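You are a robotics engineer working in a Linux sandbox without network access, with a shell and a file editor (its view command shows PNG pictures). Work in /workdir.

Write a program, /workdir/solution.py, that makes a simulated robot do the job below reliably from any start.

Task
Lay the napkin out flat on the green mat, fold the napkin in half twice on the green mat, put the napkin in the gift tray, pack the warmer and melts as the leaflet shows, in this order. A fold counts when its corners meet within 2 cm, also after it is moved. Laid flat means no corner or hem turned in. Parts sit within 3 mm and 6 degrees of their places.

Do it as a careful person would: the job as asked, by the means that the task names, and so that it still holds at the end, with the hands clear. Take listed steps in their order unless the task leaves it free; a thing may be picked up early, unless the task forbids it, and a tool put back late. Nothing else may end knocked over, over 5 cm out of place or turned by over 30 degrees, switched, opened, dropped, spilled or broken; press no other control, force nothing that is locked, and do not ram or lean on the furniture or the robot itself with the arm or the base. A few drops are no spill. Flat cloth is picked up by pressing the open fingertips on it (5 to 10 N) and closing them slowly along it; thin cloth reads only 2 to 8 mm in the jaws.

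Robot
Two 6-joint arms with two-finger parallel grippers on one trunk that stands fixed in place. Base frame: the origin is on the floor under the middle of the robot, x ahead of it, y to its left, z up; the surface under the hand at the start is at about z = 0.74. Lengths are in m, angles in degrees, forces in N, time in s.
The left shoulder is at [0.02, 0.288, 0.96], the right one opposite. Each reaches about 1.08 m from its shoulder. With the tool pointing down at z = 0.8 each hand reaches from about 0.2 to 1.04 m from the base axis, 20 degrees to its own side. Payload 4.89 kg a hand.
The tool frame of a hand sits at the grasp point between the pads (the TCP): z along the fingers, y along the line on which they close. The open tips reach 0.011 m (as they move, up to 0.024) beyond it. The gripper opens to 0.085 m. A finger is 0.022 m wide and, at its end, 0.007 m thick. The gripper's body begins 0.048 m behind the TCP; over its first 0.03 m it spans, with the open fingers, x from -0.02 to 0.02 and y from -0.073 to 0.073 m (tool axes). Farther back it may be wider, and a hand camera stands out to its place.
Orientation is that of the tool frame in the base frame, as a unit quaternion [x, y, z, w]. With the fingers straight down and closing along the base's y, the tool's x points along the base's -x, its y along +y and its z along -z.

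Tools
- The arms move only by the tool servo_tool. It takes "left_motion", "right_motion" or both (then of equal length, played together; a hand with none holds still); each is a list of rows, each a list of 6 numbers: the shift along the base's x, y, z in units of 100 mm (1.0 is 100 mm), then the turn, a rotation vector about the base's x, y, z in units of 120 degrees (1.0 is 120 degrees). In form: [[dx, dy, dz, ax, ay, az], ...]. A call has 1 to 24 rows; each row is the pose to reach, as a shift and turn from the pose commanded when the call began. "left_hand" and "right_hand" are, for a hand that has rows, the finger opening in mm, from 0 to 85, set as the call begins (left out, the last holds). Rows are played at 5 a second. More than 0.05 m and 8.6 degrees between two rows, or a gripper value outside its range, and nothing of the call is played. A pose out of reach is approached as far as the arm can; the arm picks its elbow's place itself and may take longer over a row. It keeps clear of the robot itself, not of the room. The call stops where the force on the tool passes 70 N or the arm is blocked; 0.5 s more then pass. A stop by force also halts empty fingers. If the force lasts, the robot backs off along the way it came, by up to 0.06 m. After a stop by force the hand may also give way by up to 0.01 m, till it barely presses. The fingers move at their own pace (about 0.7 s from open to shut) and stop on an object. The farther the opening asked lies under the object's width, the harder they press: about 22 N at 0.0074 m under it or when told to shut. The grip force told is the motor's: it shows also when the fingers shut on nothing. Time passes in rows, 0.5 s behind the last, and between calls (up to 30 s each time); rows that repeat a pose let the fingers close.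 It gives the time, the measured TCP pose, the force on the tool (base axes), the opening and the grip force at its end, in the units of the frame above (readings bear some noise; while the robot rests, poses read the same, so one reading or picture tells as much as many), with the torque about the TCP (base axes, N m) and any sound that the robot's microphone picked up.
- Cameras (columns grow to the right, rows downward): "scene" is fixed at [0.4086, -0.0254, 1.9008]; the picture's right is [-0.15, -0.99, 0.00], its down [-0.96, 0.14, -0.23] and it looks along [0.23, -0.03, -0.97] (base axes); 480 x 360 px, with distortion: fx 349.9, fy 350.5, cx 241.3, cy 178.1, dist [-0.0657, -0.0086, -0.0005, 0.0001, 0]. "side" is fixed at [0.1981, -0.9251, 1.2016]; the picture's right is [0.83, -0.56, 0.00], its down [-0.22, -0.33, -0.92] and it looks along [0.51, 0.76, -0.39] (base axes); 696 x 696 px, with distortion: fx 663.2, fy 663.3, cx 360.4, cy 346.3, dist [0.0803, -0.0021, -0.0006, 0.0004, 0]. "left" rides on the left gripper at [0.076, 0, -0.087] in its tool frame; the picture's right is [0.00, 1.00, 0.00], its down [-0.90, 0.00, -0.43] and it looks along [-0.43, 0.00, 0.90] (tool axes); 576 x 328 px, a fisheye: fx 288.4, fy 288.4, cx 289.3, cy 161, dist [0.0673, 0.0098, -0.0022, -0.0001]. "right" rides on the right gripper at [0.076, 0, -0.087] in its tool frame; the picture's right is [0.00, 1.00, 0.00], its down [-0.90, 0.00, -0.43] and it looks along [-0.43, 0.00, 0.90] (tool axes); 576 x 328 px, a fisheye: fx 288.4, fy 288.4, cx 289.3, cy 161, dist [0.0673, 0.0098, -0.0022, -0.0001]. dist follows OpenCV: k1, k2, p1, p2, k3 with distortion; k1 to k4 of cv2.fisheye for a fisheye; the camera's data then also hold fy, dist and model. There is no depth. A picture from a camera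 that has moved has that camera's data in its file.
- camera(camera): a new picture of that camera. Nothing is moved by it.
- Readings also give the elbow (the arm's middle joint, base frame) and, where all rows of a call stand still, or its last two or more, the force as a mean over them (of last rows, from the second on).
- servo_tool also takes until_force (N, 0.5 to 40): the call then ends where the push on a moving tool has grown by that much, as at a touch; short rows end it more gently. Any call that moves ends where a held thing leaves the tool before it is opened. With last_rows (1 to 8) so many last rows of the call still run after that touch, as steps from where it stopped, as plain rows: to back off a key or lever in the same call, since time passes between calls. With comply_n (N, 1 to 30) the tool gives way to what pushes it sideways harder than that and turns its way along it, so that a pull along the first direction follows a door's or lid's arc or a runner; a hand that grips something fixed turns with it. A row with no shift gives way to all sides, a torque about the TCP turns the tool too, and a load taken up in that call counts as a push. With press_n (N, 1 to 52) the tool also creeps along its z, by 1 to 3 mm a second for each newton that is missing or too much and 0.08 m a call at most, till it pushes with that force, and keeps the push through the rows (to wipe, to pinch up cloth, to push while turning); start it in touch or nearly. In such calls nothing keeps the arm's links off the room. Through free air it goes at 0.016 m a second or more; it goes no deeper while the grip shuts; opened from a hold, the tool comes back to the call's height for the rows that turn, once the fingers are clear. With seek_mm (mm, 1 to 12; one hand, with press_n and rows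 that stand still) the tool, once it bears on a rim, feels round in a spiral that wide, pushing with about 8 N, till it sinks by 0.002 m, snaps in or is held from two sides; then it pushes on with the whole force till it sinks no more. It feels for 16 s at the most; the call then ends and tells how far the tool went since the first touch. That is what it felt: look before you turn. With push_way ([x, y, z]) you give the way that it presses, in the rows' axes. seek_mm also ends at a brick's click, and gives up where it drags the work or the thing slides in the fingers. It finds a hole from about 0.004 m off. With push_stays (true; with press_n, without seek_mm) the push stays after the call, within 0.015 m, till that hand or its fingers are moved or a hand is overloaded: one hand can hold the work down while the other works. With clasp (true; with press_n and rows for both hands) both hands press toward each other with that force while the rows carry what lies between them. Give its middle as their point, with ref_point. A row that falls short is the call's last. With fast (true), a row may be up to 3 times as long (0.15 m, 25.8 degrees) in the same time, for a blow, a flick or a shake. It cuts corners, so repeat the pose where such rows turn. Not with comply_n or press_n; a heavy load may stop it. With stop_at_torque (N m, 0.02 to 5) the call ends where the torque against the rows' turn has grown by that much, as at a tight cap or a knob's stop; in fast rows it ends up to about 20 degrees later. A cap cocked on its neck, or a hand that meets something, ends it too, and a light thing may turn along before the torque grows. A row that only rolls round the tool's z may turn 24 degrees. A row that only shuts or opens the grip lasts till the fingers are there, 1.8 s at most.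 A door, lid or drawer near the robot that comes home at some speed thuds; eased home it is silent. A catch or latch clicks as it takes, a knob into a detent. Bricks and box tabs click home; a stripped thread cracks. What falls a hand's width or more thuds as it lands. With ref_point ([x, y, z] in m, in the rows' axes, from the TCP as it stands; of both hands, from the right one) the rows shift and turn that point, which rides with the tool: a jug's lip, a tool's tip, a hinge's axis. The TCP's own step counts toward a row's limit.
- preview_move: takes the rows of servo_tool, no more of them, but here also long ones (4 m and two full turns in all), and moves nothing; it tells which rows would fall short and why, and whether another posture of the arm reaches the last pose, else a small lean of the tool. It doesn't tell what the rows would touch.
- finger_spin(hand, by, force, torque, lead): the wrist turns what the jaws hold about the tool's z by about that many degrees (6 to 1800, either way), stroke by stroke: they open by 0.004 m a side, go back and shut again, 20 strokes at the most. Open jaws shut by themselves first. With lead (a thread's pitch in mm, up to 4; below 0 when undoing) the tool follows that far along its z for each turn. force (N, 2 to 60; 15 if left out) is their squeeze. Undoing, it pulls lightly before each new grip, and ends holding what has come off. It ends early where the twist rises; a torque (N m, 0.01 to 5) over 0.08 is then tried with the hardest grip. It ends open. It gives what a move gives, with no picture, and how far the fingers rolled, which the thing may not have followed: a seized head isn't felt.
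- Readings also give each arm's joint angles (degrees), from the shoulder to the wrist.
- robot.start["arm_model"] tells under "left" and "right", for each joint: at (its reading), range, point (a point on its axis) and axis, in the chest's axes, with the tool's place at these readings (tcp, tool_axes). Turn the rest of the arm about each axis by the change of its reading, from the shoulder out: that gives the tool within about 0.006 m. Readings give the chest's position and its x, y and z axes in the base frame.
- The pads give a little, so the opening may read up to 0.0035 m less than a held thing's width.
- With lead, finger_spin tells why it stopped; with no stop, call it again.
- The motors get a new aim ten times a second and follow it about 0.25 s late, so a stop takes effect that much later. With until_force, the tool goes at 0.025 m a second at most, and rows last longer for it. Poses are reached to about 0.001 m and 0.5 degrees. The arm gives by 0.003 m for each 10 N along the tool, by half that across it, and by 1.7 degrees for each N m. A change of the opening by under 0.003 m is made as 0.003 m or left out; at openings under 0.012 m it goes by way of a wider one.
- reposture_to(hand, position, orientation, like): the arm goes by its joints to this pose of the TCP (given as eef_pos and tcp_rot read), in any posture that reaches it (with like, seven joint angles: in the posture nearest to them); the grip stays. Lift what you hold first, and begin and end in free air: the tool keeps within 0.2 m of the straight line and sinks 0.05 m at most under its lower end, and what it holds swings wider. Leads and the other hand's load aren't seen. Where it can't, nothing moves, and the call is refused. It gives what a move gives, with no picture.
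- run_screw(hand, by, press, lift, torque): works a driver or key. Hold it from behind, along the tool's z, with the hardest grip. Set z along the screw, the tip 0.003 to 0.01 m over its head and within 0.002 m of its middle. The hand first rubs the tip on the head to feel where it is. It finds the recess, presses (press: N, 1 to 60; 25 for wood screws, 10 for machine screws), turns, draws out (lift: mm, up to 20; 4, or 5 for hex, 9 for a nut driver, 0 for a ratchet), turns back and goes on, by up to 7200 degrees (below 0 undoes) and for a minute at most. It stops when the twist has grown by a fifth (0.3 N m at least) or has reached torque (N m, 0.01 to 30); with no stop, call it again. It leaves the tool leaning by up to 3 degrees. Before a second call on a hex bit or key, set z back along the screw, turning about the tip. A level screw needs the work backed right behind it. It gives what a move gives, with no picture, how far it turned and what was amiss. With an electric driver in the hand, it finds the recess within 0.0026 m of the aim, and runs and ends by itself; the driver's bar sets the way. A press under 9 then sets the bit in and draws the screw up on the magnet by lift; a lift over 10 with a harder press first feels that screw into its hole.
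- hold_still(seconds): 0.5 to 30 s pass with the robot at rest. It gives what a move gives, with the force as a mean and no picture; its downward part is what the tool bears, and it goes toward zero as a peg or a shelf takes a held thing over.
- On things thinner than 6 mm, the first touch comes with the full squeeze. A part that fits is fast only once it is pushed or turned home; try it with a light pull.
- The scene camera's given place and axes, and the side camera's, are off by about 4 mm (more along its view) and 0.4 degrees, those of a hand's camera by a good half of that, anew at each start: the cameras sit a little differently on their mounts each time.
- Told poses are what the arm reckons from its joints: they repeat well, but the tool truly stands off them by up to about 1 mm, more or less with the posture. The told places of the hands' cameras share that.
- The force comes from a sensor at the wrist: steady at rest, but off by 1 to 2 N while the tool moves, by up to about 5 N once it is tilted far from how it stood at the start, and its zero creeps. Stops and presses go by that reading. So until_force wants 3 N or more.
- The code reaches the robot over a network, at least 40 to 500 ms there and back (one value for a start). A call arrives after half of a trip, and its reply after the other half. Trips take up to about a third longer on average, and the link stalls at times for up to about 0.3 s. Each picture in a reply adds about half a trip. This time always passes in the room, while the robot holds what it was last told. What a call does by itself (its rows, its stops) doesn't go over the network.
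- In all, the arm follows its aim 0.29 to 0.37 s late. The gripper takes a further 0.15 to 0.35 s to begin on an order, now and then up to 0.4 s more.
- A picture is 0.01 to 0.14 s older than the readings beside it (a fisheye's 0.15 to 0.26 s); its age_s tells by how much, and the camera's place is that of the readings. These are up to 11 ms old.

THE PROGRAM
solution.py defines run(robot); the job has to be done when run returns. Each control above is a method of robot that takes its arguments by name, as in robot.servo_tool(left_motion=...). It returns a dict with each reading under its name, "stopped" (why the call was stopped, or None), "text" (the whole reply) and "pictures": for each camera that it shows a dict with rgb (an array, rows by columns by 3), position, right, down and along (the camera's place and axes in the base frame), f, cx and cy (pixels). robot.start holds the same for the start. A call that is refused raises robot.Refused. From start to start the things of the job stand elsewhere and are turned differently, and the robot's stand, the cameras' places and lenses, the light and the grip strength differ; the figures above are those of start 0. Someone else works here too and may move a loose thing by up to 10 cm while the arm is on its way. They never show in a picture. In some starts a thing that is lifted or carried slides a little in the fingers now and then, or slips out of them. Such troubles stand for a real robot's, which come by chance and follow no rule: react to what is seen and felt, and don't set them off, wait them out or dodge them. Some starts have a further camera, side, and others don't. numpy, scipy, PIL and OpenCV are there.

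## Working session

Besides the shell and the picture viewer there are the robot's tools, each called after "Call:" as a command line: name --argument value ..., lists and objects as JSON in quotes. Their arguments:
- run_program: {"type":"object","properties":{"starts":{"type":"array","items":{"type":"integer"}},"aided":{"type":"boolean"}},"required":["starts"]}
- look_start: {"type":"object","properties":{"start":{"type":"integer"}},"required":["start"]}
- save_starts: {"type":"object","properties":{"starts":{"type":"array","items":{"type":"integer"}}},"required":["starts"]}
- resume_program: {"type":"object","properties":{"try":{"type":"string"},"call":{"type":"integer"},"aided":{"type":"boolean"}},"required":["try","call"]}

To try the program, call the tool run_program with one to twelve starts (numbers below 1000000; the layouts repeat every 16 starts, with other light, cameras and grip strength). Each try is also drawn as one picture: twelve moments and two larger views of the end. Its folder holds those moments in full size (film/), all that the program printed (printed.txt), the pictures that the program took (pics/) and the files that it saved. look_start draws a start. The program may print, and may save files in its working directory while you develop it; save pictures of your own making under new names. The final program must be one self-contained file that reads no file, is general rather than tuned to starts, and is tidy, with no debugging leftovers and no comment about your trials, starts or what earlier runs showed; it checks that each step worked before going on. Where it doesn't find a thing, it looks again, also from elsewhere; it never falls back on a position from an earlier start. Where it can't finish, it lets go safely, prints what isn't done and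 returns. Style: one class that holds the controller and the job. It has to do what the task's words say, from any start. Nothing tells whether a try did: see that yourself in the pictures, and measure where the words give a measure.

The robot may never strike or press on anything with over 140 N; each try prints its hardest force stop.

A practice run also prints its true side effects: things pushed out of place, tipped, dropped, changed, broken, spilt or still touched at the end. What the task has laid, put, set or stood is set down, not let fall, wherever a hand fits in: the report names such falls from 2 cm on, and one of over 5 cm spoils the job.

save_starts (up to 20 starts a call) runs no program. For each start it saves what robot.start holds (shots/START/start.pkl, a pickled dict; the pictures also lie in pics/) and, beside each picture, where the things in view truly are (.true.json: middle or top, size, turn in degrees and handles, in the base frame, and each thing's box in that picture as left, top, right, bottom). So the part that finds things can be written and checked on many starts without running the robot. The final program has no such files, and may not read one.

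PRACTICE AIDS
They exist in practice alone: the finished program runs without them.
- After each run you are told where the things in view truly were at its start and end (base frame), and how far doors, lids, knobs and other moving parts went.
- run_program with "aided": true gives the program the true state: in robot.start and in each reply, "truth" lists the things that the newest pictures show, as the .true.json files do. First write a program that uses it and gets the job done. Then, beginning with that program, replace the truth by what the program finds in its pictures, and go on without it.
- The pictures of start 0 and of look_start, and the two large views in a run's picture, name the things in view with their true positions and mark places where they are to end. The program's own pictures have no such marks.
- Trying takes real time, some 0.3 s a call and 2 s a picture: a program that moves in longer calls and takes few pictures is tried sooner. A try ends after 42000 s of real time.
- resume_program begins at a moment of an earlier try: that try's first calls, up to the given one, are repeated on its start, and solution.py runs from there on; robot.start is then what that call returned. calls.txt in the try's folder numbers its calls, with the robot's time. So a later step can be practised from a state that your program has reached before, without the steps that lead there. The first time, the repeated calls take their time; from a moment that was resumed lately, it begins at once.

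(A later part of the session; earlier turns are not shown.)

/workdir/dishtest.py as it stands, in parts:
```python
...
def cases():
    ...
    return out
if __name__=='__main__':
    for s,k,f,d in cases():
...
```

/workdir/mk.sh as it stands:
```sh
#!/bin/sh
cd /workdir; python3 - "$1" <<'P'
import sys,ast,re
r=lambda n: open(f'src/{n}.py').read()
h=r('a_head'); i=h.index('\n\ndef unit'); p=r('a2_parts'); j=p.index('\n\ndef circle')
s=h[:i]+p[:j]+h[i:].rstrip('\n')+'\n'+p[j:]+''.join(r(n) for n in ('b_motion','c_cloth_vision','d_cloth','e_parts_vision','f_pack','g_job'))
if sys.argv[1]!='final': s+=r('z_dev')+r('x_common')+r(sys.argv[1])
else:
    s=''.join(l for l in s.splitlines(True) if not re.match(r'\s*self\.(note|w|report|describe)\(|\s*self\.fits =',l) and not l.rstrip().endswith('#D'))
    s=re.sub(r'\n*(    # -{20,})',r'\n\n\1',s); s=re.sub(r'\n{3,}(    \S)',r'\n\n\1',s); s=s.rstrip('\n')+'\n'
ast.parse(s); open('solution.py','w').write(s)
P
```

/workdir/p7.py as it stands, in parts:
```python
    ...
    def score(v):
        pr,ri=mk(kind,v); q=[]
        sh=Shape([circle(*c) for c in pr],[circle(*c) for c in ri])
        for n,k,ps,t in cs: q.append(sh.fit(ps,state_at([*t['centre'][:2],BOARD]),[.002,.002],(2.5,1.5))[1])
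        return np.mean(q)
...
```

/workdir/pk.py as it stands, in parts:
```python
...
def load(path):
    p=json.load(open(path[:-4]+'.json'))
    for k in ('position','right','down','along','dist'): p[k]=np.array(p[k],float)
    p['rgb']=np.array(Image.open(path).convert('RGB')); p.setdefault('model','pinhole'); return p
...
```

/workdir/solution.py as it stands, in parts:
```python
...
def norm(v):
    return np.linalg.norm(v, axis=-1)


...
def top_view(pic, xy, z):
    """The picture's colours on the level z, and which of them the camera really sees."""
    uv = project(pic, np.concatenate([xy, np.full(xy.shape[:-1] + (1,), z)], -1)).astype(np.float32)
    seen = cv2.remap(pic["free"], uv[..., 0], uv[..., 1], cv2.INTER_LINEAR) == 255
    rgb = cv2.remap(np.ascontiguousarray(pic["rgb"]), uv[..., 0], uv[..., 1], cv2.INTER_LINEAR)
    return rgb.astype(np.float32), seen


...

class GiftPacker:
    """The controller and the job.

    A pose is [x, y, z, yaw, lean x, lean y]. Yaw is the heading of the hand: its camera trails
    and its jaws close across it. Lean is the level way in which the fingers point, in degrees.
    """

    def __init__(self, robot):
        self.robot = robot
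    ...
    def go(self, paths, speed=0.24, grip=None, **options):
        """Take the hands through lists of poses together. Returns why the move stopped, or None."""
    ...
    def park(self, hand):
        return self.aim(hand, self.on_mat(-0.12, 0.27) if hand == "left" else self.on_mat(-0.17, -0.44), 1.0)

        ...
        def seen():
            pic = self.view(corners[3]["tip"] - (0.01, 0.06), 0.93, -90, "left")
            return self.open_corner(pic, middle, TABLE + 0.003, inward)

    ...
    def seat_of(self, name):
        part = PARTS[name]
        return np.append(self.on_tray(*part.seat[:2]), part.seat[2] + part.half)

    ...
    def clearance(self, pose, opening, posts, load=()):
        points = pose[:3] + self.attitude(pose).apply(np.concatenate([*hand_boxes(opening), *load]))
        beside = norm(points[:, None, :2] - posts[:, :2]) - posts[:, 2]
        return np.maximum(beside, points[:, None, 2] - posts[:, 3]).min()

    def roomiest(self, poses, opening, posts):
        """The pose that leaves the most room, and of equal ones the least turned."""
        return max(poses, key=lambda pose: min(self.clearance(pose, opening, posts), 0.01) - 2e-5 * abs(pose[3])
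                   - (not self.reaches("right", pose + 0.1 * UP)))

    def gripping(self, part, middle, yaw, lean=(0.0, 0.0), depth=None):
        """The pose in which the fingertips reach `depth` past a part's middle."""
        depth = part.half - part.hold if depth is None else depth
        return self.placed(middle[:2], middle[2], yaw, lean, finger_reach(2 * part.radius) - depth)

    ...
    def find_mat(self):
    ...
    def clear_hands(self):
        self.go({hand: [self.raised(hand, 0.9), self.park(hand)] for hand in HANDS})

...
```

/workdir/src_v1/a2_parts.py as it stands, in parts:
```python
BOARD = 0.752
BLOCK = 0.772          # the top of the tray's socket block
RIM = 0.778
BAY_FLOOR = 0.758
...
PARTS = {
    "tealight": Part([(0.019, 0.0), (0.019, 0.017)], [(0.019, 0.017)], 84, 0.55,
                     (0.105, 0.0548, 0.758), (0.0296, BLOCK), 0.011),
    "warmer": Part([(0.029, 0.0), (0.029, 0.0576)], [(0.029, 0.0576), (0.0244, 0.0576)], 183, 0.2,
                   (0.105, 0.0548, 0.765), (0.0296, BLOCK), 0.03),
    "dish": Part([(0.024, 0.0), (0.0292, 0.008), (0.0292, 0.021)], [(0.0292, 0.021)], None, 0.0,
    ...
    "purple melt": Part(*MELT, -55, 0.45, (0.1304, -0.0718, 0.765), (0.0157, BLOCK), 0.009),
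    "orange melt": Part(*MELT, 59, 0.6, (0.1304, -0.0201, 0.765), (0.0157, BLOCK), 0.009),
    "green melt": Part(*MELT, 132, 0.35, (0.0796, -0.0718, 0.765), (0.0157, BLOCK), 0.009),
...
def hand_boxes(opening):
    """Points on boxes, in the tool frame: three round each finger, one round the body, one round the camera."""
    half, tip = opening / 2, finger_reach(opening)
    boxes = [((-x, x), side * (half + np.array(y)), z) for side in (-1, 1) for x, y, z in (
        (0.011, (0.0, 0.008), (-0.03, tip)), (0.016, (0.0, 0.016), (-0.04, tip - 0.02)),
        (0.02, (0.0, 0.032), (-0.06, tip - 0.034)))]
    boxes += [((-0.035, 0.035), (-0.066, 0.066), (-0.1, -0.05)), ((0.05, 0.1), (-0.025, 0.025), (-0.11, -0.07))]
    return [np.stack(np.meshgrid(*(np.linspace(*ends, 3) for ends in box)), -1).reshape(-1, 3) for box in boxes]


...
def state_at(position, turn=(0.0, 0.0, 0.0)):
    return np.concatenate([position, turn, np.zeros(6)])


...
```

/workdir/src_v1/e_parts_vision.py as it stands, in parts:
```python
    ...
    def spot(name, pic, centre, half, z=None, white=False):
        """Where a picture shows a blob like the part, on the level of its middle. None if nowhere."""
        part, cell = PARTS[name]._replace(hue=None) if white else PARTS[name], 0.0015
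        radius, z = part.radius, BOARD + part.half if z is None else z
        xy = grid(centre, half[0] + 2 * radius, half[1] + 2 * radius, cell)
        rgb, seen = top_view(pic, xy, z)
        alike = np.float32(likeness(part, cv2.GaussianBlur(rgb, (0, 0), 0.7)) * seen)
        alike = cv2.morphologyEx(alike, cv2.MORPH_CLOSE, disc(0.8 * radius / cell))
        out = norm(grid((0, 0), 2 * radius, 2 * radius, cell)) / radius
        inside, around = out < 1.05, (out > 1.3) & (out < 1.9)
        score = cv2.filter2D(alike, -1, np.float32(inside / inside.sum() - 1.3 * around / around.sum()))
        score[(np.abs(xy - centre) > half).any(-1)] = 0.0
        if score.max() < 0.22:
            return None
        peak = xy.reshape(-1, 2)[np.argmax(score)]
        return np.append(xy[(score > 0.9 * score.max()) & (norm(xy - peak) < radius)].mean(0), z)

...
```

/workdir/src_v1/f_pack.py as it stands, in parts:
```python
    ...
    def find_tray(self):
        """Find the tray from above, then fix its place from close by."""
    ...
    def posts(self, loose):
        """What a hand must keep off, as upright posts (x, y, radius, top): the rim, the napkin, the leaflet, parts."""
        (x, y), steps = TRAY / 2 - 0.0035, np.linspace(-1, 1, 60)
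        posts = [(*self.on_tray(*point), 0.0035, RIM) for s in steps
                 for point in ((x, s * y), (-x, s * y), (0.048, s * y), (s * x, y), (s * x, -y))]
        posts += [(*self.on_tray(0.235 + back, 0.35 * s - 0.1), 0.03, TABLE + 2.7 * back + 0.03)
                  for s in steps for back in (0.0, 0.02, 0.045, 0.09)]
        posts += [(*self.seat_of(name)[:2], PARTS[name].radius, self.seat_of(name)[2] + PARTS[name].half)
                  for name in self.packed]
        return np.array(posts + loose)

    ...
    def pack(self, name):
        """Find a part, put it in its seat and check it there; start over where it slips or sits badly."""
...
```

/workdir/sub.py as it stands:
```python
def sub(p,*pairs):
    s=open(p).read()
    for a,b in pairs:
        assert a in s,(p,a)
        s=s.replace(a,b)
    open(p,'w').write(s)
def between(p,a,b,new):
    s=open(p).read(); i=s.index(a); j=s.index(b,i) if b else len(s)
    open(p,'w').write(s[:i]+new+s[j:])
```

```bash
cd /workdir && python3 - <<'EOF'
from sub import sub
sub('src/e_parts_vision.py',("""        rgb, seen = top_view(pic, xy, z)
        alike = np.float32(likeness""","""        rgb, seen = top_view(pic, xy, z)
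        if part.hue is None and seen.any():
            rgb *= BOARD_GREY / np.clip(np.percentile(rgb[seen], 25, axis=0), BOARD_GREY / 2.5, BOARD_GREY)
        alike = np.float32(likeness"""))
sub('src/a2_parts.py',("BOARD = 0.752\n","BOARD = 0.752\nBOARD_GREY = 95.0      # dimmer views of the board are brightened to this before white is looked for\n"),
 ("(0.02, (0.0, 0.032), (-0.06, tip - 0.034))","(0.02, (0.0, 0.038), (-0.06, tip - 0.034))"),
 ("(0.1304, -0.0201, 0.765), (0.0157, BLOCK), 0.009)","(0.1304, -0.0201, 0.765), (0.0157, BLOCK), 0.012)"))
EOF
./mk.sh final && cp solution.py final_v2.py && diff final_v1.py final_v2.py
cat > posetest.py <<'EOF'
import numpy as np, types, final_v1, final_v2
for S in (final_v1,final_v2):
  for tr in ((0.732,-0.107),(0.532,-0.107),(0.632,-0.257),(0.682,-0.057),(0.732,-0.207)):
    c=S.GiftPacker(types.SimpleNamespace(start={})); c.tray=S.state_at([*tr,0.0]); out=[]
    for name,part in S.PARTS.items():
        posts=c.posts([]); seat=c.seat_of(name); op=2*part.radius+0.005
        p=c.roomiest([c.gripping(part,seat,y) for y in range(-100,101,5)],op,posts)
        out.append("%s %d (%.1f)"%(name[:4],p[3],1000*c.clearance(p,op,posts)))
        if name=='orange melt' and tr==(0.732,-0.107): print('   ',[(y,round(1000*c.clearance(c.gripping(part,seat,y),op,posts[:300]),1),round(1000*c.clearance(c.gripping(part,seat,y),op,posts[540:]),1)) for y in range(-45,21,5)])
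        c.packed.append(name)
    print(S.__name__,tr,' '.join(out))
EOF
python3 posetest.py
cat > dish2.py <<'EOF'
import json,glob,os,sys,numpy as np,cv2,re
from multiprocessing import Pool
from pk import load
import dishtest
def scored(file):
    s=open(file).read().replace("        if score.max() < 0.22:\n","        LAST[0] = score.max()\n        if score.max() < 0.22:\n")
    g={'LAST':[0]}; exec(compile(s,file,'exec'),g); return g
G=[scored('final_v1.py'),scored('final_v2.py')]
TR={201:(.732,-.107),202:(.682,-.207),203:(.682,-.207),204:(.532,-.107),205:(.582,-.107),206:(.632,-.107),207:(.732,-.207),208:(.632,-.257),209:(.732,-.207),210:(.682,-.207),211:(.582,-.257),212:(.682,-.057)}
def one(c):
    s,k,f,d=c; pic=load(f); pic['free']=np.full(pic['rgb'].shape[:2],255,np.uint8); o=f"{s} {k} {os.path.basename(f)}"
    for g in G:
        for centre,half in ([(np.array(TR[s])+(0,-.25),(0.2,0.17)),(np.array(TR[s])+(0,-.25),(0.26,0.42))] if k=='over' else [(np.array(d),(0.09,0.09)),(np.array(d),(0.06,0.06))]):
            r=g['GiftPacker'].spot('dish',pic,centre,half)
            o+=" | %.2f %s"%(g['LAST'][0],'--' if r is None else '%.0f'%(1000*np.linalg.norm(r[:2]-d)))
    if k=='over':
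        o+='   '
        for n in g['PARTS']:
            g['GiftPacker'].spot(n,pic,np.array(TR[s])+(0,-.25),(0.2,0.17)); o+=' %s %.2f'%(n[:3],g['LAST'][0])
    return o
if __name__=='__main__':
    with Pool(4) as p: print('\n'.join(p.map(one,dishtest.cases())))
EOF
timeout 100 python3 dish2.py
```

```text
27a28
> BOARD_GREY = 95.0      # dimmer views of the board are brightened to this before white is looked for
53c54
<     "orange melt": Part(*MELT, 59, 0.6, (0.1304, -0.0201, 0.765), (0.0157, BLOCK), 0.009),
---
>     "orange melt": Part(*MELT, 59, 0.6, (0.1304, -0.0201, 0.765), (0.0157, BLOCK), 0.012),
155c156
<         (0.02, (0.0, 0.032), (-0.06, tip - 0.034)))]
---
>         (0.02, (0.0, 0.038), (-0.06, tip - 0.034)))]
1217a1219,1220
>         if part.hue is None and seen.any():
>             rgb *= BOARD_GREY / np.clip(np.percentile(rgb[seen], 25, axis=0), BOARD_GREY / 2.5, BOARD_GREY)
    [(-45, np.float64(-2.1), np.float64(8.5)), (-40, np.float64(-2.4), np.float64(8.5)), (-35, np.float64(-2.2), np.float64(8.5)), (-30, np.float64(-0.5), np.float64(8.5)), (-25, np.float64(0.6), np.float64(6.4)), (-20, np.float64(2.4), np.float64(1.1)), (-15, np.float64(4.0), np.float64(0.0)), (-10, np.float64(6.0), np.float64(-2.0)), (-5, np.float64(8.1), np.float64(-3.0)), (0, np.float64(10.1), np.float64(-2.7)), (5, np.float64(8.1), np.float64(-1.3)), (10, np.float64(6.0), np.float64(1.0)), (15, np.float64(4.0), np.float64(1.1)), (20, np.float64(2.4), np.float64(0.9))]
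final_v1 (0.732, -0.107) teal 0 (11.9) warm 0 (18.2) dish 0 (3.6) red  0 (1.5) purp 0 (7.3) oran 10 (1.0) gree 0 (7.3) pink 25 (6.4)
final_v1 (0.532, -0.107) teal 0 (11.9) warm 0 (18.2) dish 0 (3.6) red  0 (1.5) purp 0 (7.3) oran 10 (1.0) gree 0 (7.3) pink 25 (6.4)
final_v1 (0.632, -0.257) teal 0 (11.9) warm 0 (18.2) dish 0 (3.6) red  0 (1.5) purp 0 (7.3) oran 10 (1.0) gree 0 (7.3) pink 25 (6.4)
final_v1 (0.682, -0.057) teal 0 (11.9) warm 0 (18.2) dish 0 (3.6) red  0 (1.5) purp 0 (7.3) oran 10 (1.0) gree 0 (7.3) pink 25 (6.4)
final_v1 (0.732, -0.207) teal 0 (11.9) warm 0 (18.2) dish 0 (3.6) red  0 (1.5) purp 0 (7.3) oran 10 (1.0) gree 0 (7.3) pink 25 (6.4)
    [(-45, np.float64(-0.5), np.float64(11.5)), (-40, np.float64(-0.5), np.float64(11.5)), (-35, np.float64(-0.5), np.float64(11.0)), (-30, np.float64(-0.5), np.float64(10.2)), (-25, np.float64(0.6), np.float64(5.5)), (-20, np.float64(2.4), np.float64(1.0)), (-15, np.float64(4.0), np.float64(-3.0)), (-10, np.float64(6.0), np.float64(-6.2)), (-5, np.float64(8.1), np.float64(-8.2)), (0, np.float64(10.1), np.float64(-8.6)), (5, np.float64(8.1), np.float64(-7.3)), (10, np.float64(6.0), np.float64(-4.7)), (15, np.float64(4.0), np.float64(-4.7)), (20, np.float64(2.4), np.float64(-5.1))]
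final_v2 (0.732, -0.107) teal 0 (11.9) warm 0 (18.2) dish 0 (3.6) red  0 (1.5) purp 0 (7.3) oran -20 (1.0) gree 0 (7.3) pink 30 (6.2)
final_v2 (0.532, -0.107) teal 0 (11.9) warm 0 (18.2) dish 0 (3.6) red  0 (1.5) purp 0 (7.3) oran -20 (1.0) gree 0 (7.3) pink 30 (6.2)
final_v2 (0.632, -0.257) teal 0 (11.9) warm 0 (18.2) dish 0 (3.6) red  0 (1.5) purp 0 (7.3) oran -20 (1.0) gree 0 (7.3) pink 30 (6.2)
final_v2 (0.682, -0.057) teal 0 (11.9) warm 0 (18.2) dish 0 (3.6) red  0 (1.5) purp 0 (7.3) oran -20 (1.0) gree 0 (7.3) pink 30 (6.2)
final_v2 (0.732, -0.207) teal 0 (11.9) warm 0 (18.2) dish 0 (3.6) red  0 (1.5) purp 0 (7.3) oran -20 (1.0) gree 0 (7.3) pink 30 (6.2)
201 over 005_right.png | 0.97 5 | 0.97 5 | 0.97 5 | 0.94 5    tea 0.53 war 0.80 dis 0.97 red 0.99 pur 0.98 ora 0.81 gre 0.95 pin 0.97
201 close 333_right.png | 0.92 5 | 0.92 5 | 0.92 5 | 0.92 5
201 close 336_right.png | 0.95 5 | 0.95 5 | 0.92 5 | 0.92 5
202 over 004_right.png | 0.96 3 | 0.96 3 | 0.95 3 | 0.90 2    tea 0.69 war 0.75 dis 0.95 red 0.97 pur 0.95 ora 0.95 gre 0.99 pin 0.96
202 close 388_right.png | 0.87 2 | 0.87 2 | 0.97 2 | 0.96 2
202 close 391_right.png | 0.99 3 | 0.99 3 | 0.99 3 | 0.98 3
203 over 004_right.png | 0.69 7 | 0.69 7 | 0.94 7 | 0.93 8    tea 0.55 war 0.81 dis 0.94 red 0.90 pur 0.88 ora 0.88 gre 0.91 pin 0.91
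203 close 394_right.png | 0.71 7 | 0.71 7 | 0.96 6 | 0.93 6
203 close 397_right.png | 0.81 9 | 0.81 9 | 0.99 9 | 0.99 9
204 over 005_right.png | 0.97 3 | 0.97 3 | 0.96 3 | 0.89 3    tea 0.76 war 0.79 dis 0.96 red 0.98 pur 0.94 ora 0.90 gre 0.99 pin 0.96
204 close 320_right.png | 0.83 3 | 0.83 3 | 0.98 3 | 0.98 3
204 close 323_right.png | 0.99 2 | 0.99 2 | 0.97 2 | 0.98 2
205 over 000_right.png | 0.80 14 | 0.80 14 | 0.80 14 | 0.80 14    tea 0.69 war 0.81 dis 0.80 red 0.96 pur 0.97 ora 0.94 gre 0.99 pin 0.93
205 close 300_right.png | 0.86 9 | 0.86 9 | 0.92 10 | 0.93 10
205 close 303_right.png | 0.98 10 | 0.98 10 | 0.90 10 | 0.95 9
206 over 005_right.png | 0.63 3 | 0.63 3 | 0.63 3 | 0.63 3    tea 0.27 war 0.84 dis 0.63 red 0.96 pur 0.98 ora 0.92 gre 0.95 pin 0.98
206 close 1128_right.png | 0.92 2 | 0.92 2 | 0.92 2 | 0.92 2
206 close 1131_right.png | 0.96 2 | 0.96 2 | 0.96 2 | 0.96 2
207 over 005_right.png | 0.80 4 | 0.80 4 | 0.83 4 | 0.76 4    tea 0.68 war 0.80 dis 0.83 red 0.99 pur 0.96 ora 0.91 gre 0.95 pin 0.97
207 close 731_right.png | 0.98 2 | 0.98 2 | 0.93 2 | 0.97 2
207 close 734_right.png | 0.92 3 | 0.92 3 | 0.91 3 | 0.96 3
207 close 742_right.png | 0.47 86 | 0.44 76 | 0.47 86 | 0.45 76
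208 over 005_right.png | 0.30 321 | 0.51 381 | 0.30 321 | 0.51 381    tea 0.65 war 0.76 dis 0.30 red 0.93 pur 0.86 ora 0.70 gre 0.91 pin 0.87
208 close 304_right.png | 0.76 5 | 0.76 5 | 0.76 5 | 0.76 5
208 close 307_right.png | 0.84 6 | 0.84 6 | 0.79 6 | 0.80 6
209 over 005_right.png | 0.82 7 | 0.82 7 | 0.81 7 | 0.77 6    tea 0.58 war 0.77 dis 0.81 red 0.91 pur 0.88 ora 0.92 gre 0.80 pin 0.93
210 over 005_right.png | 0.30 6 | 0.30 6 | 0.91 5 | 0.70 3    tea 0.60 war 0.81 dis 0.91 red 0.95 pur 0.95 ora 0.92 gre 0.62 pin 0.86
210 close 1366_right.png | 0.05 -- | 0.05 -- | 0.94 4 | 0.93 4
210 close 1372_right.png | 0.17 -- | 0.17 -- | 0.93 4 | 0.92 4
210 close 1378_right.png | 0.16 -- | 0.16 -- | 0.94 4 | 0.93 4
210 close 1391_right.png | 0.08 -- | 0.08 -- | 0.94 4 | 0.93 4
211 over 004_right.png | 0.94 6 | 0.94 6 | 0.96 6 | 0.94 6    tea 0.56 war 0.75 dis 0.96 red 0.96 pur 0.98 ora 0.90 gre 0.97 pin 0.97
211 close 328_right.png | 0.79 5 | 0.79 5 | 0.99 5 | 0.99 5
211 close 331_right.png | 0.90 5 | 0.90 5 | 0.95 4 | 0.96 4
212 over 004_right.png | 0.96 4 | 0.96 4 | 0.98 4 | 0.81 3    tea 0.66 war 0.75 dis 0.98 red 0.98 pur 0.99 ora 0.88 gre 0.98 pin 0.95
212 close 471_right.png | 0.99 4 | 0.99 4 | 0.99 4 | 0.99 4
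212 close 474_right.png | 0.98 6 | 0.98 6 | 0.99 6 | 0.99 6
```

```bash
cd /workdir && python3 - <<'EOF'
from sub import sub
sub('src/e_parts_vision.py',("np.clip(np.percentile(rgb[seen], 25, axis=0), BOARD_GREY / 2.5, BOARD_GREY)","np.clip(np.percentile(rgb[seen], 25, axis=0), 40.0, 120.0)"))
sub('src/a2_parts.py',("# dimmer views of the board are brightened to this before white is looked for","# a view is scaled to show the board in this grey before white is looked for"))
sub('src/f_pack.py',("PARTS[name].radius, self.seat_of(name)[2] + PARTS[name].half)","PARTS[name].radius + 0.002, self.seat_of(name)[2] + PARTS[name].half)"))
EOF
./mk.sh final && cp solution.py final_v2.py && python3 lint.py | head -2 && python3 posetest.py | tail -2 && timeout 100 python3 dish2.py | cut -c1-70 | awk '{print $1,$2,$(NF>16?11:11),$12,$14,$15}' | tr '\n' ';'
cat > src/run42.py <<'EOF'
def run(robot):
    c=Dev(robot); c.fits=[]; c.CAP=840
    try:
        c.find_mat(); c.go({"left": c.park("left")}); c.find_tray()
        for name in PARTS:
            if not c.pack(name): print('failed',name); break
        c.clear_hands()
    except TimeoutError: print('cap')
    raise SystemError('parts-only experiment')
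EOF
./mk.sh run42 && python3 -c "import solution"
```

```text
undefined attrs {'profile'}
1654 lines; >120: 0 max 120
final_v2 (0.682, -0.057) teal 0 (11.9) warm 0 (18.2) dish 0 (3.6) red  0 (1.5) purp 0 (7.3) oran -25 (0.6) gree 0 (7.3) pink 30 (6.2)
final_v2 (0.732, -0.207) teal 0 (11.9) warm 0 (18.2) dish 0 (3.6) red  0 (1.5) purp 0 (7.3) oran -25 (0.6) gree 0 (7.3) pink 30 (6.2)
201 over 0.97 5 0.85 4;201 close 0.96 5 0.95 5;201 close 0.92 5 0.92 5;202 over 0.95 3 0.89 2;202 close 0.97 2 0.96 2;202 close 0.99 3 0.98 3;203 over 0.94 7 0.93 8;203 close 0.96 6 0.93 6;203 close 0.99 9 0.99 9;204 over 0.96 3 0.82 1;204 close 0.98 3 0.98 3;204 close 0.97 2 0.98 2;205 over 0.81 14 0.82 14;205 close 0.92 10 0.93 10;205 close 0.90 10 0.95 9;206 over 0.84 3 0.87 3;206 close 0.91 2 0.91 2;206 close 0.92 2 0.92 2;207 over 0.83 4 0.72 4;207 close 0.93 2 0.97 2;207 close 0.91 3 0.96 3;207 close 0.47 86 0.45 76;208 over 0.72 9 0.60 8;208 close 0.85 5 0.84 5;208 close 0.79 6 0.80 6;209 over 0.81 7 0.77 6;210 over 0.91 5 0.70 3;210 close 0.94 4 0.93 4;210 close 0.93 4 0.92 4;210 close 0.94 4 0.93 4;210 close 0.94 4 0.93 4;211 over 0.96 6 0.87 6;211 close 0.99 5 0.99 5;211 close 0.95 4 0.96 4;212 over 0.98 4 0.30 217;212 close 0.99 4 0.99 4;212 close 0.99 6 0.99 6;
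```

```bash
cd /workdir && python3 - <<'EOF'
from sub import sub
sub('src/e_parts_vision.py',("""        if part.hue is None and seen.any():
            rgb *= BOARD_GREY / np.clip(np.percentile(rgb[seen], 25, axis=0), 40.0, 120.0)""",
"""        greys = rgb[seen & (rgb.min(-1) > 0.65 * rgb.max(-1))]
        if part.hue is None and len(greys):
            rgb *= BOARD_GREY / np.clip(np.percentile(greys, 25, axis=0), 40.0, 120.0)"""))
EOF
./mk.sh final && cp solution.py final_v2.py && python3 lint.py | head -2 && timeout 100 python3 dish2.py | cut -c1-70 | awk '{print $1,$2,$11,$12,$14,$15}' | tr '\n' ';'; ./mk.sh run42 && python3 -c "import solution"
```

```text
undefined attrs {'profile'}
1655 lines; >120: 0 max 120
201 over 0.97 4 0.92 4;201 close 0.97 5 0.95 5;201 close 0.94 5 0.93 5;202 over 0.97 3 0.97 3;202 close 0.97 2 0.97 2;202 close 0.99 3 0.98 3;203 over 0.87 7 0.84 7;203 close 0.95 6 0.95 6;203 close 0.99 9 0.99 9;204 over 0.98 3 0.98 3;204 close 0.98 3 0.98 3;204 close 0.98 2 0.98 2;205 over 0.82 14 0.67 14;205 close 0.93 10 0.93 10;205 close 0.93 9 0.95 9;206 over 0.79 3 0.79 3;206 close 0.89 2 0.91 2;206 close 0.90 2 0.90 2;207 over 0.85 4 0.82 4;207 close 0.96 2 0.97 2;207 close 0.95 3 0.96 3;207 close 0.47 86 0.45 76;208 over 0.72 9 0.72 9;208 close 0.89 5 0.86 5;208 close 0.88 6 0.84 6;209 over 0.84 7 0.84 7;210 over 0.97 5 0.97 5;210 close 0.96 4 0.94 4;210 close 0.95 4 0.93 4;210 close 0.96 4 0.94 4;210 close 0.95 4 0.95 4;211 over 0.97 6 0.96 6;211 close 0.99 5 0.99 5;211 close 0.97 4 0.99 4;212 over 0.98 4 0.98 4;212 close 0.99 4 0.99 4;212 close 0.99 6 0.99 6;
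```

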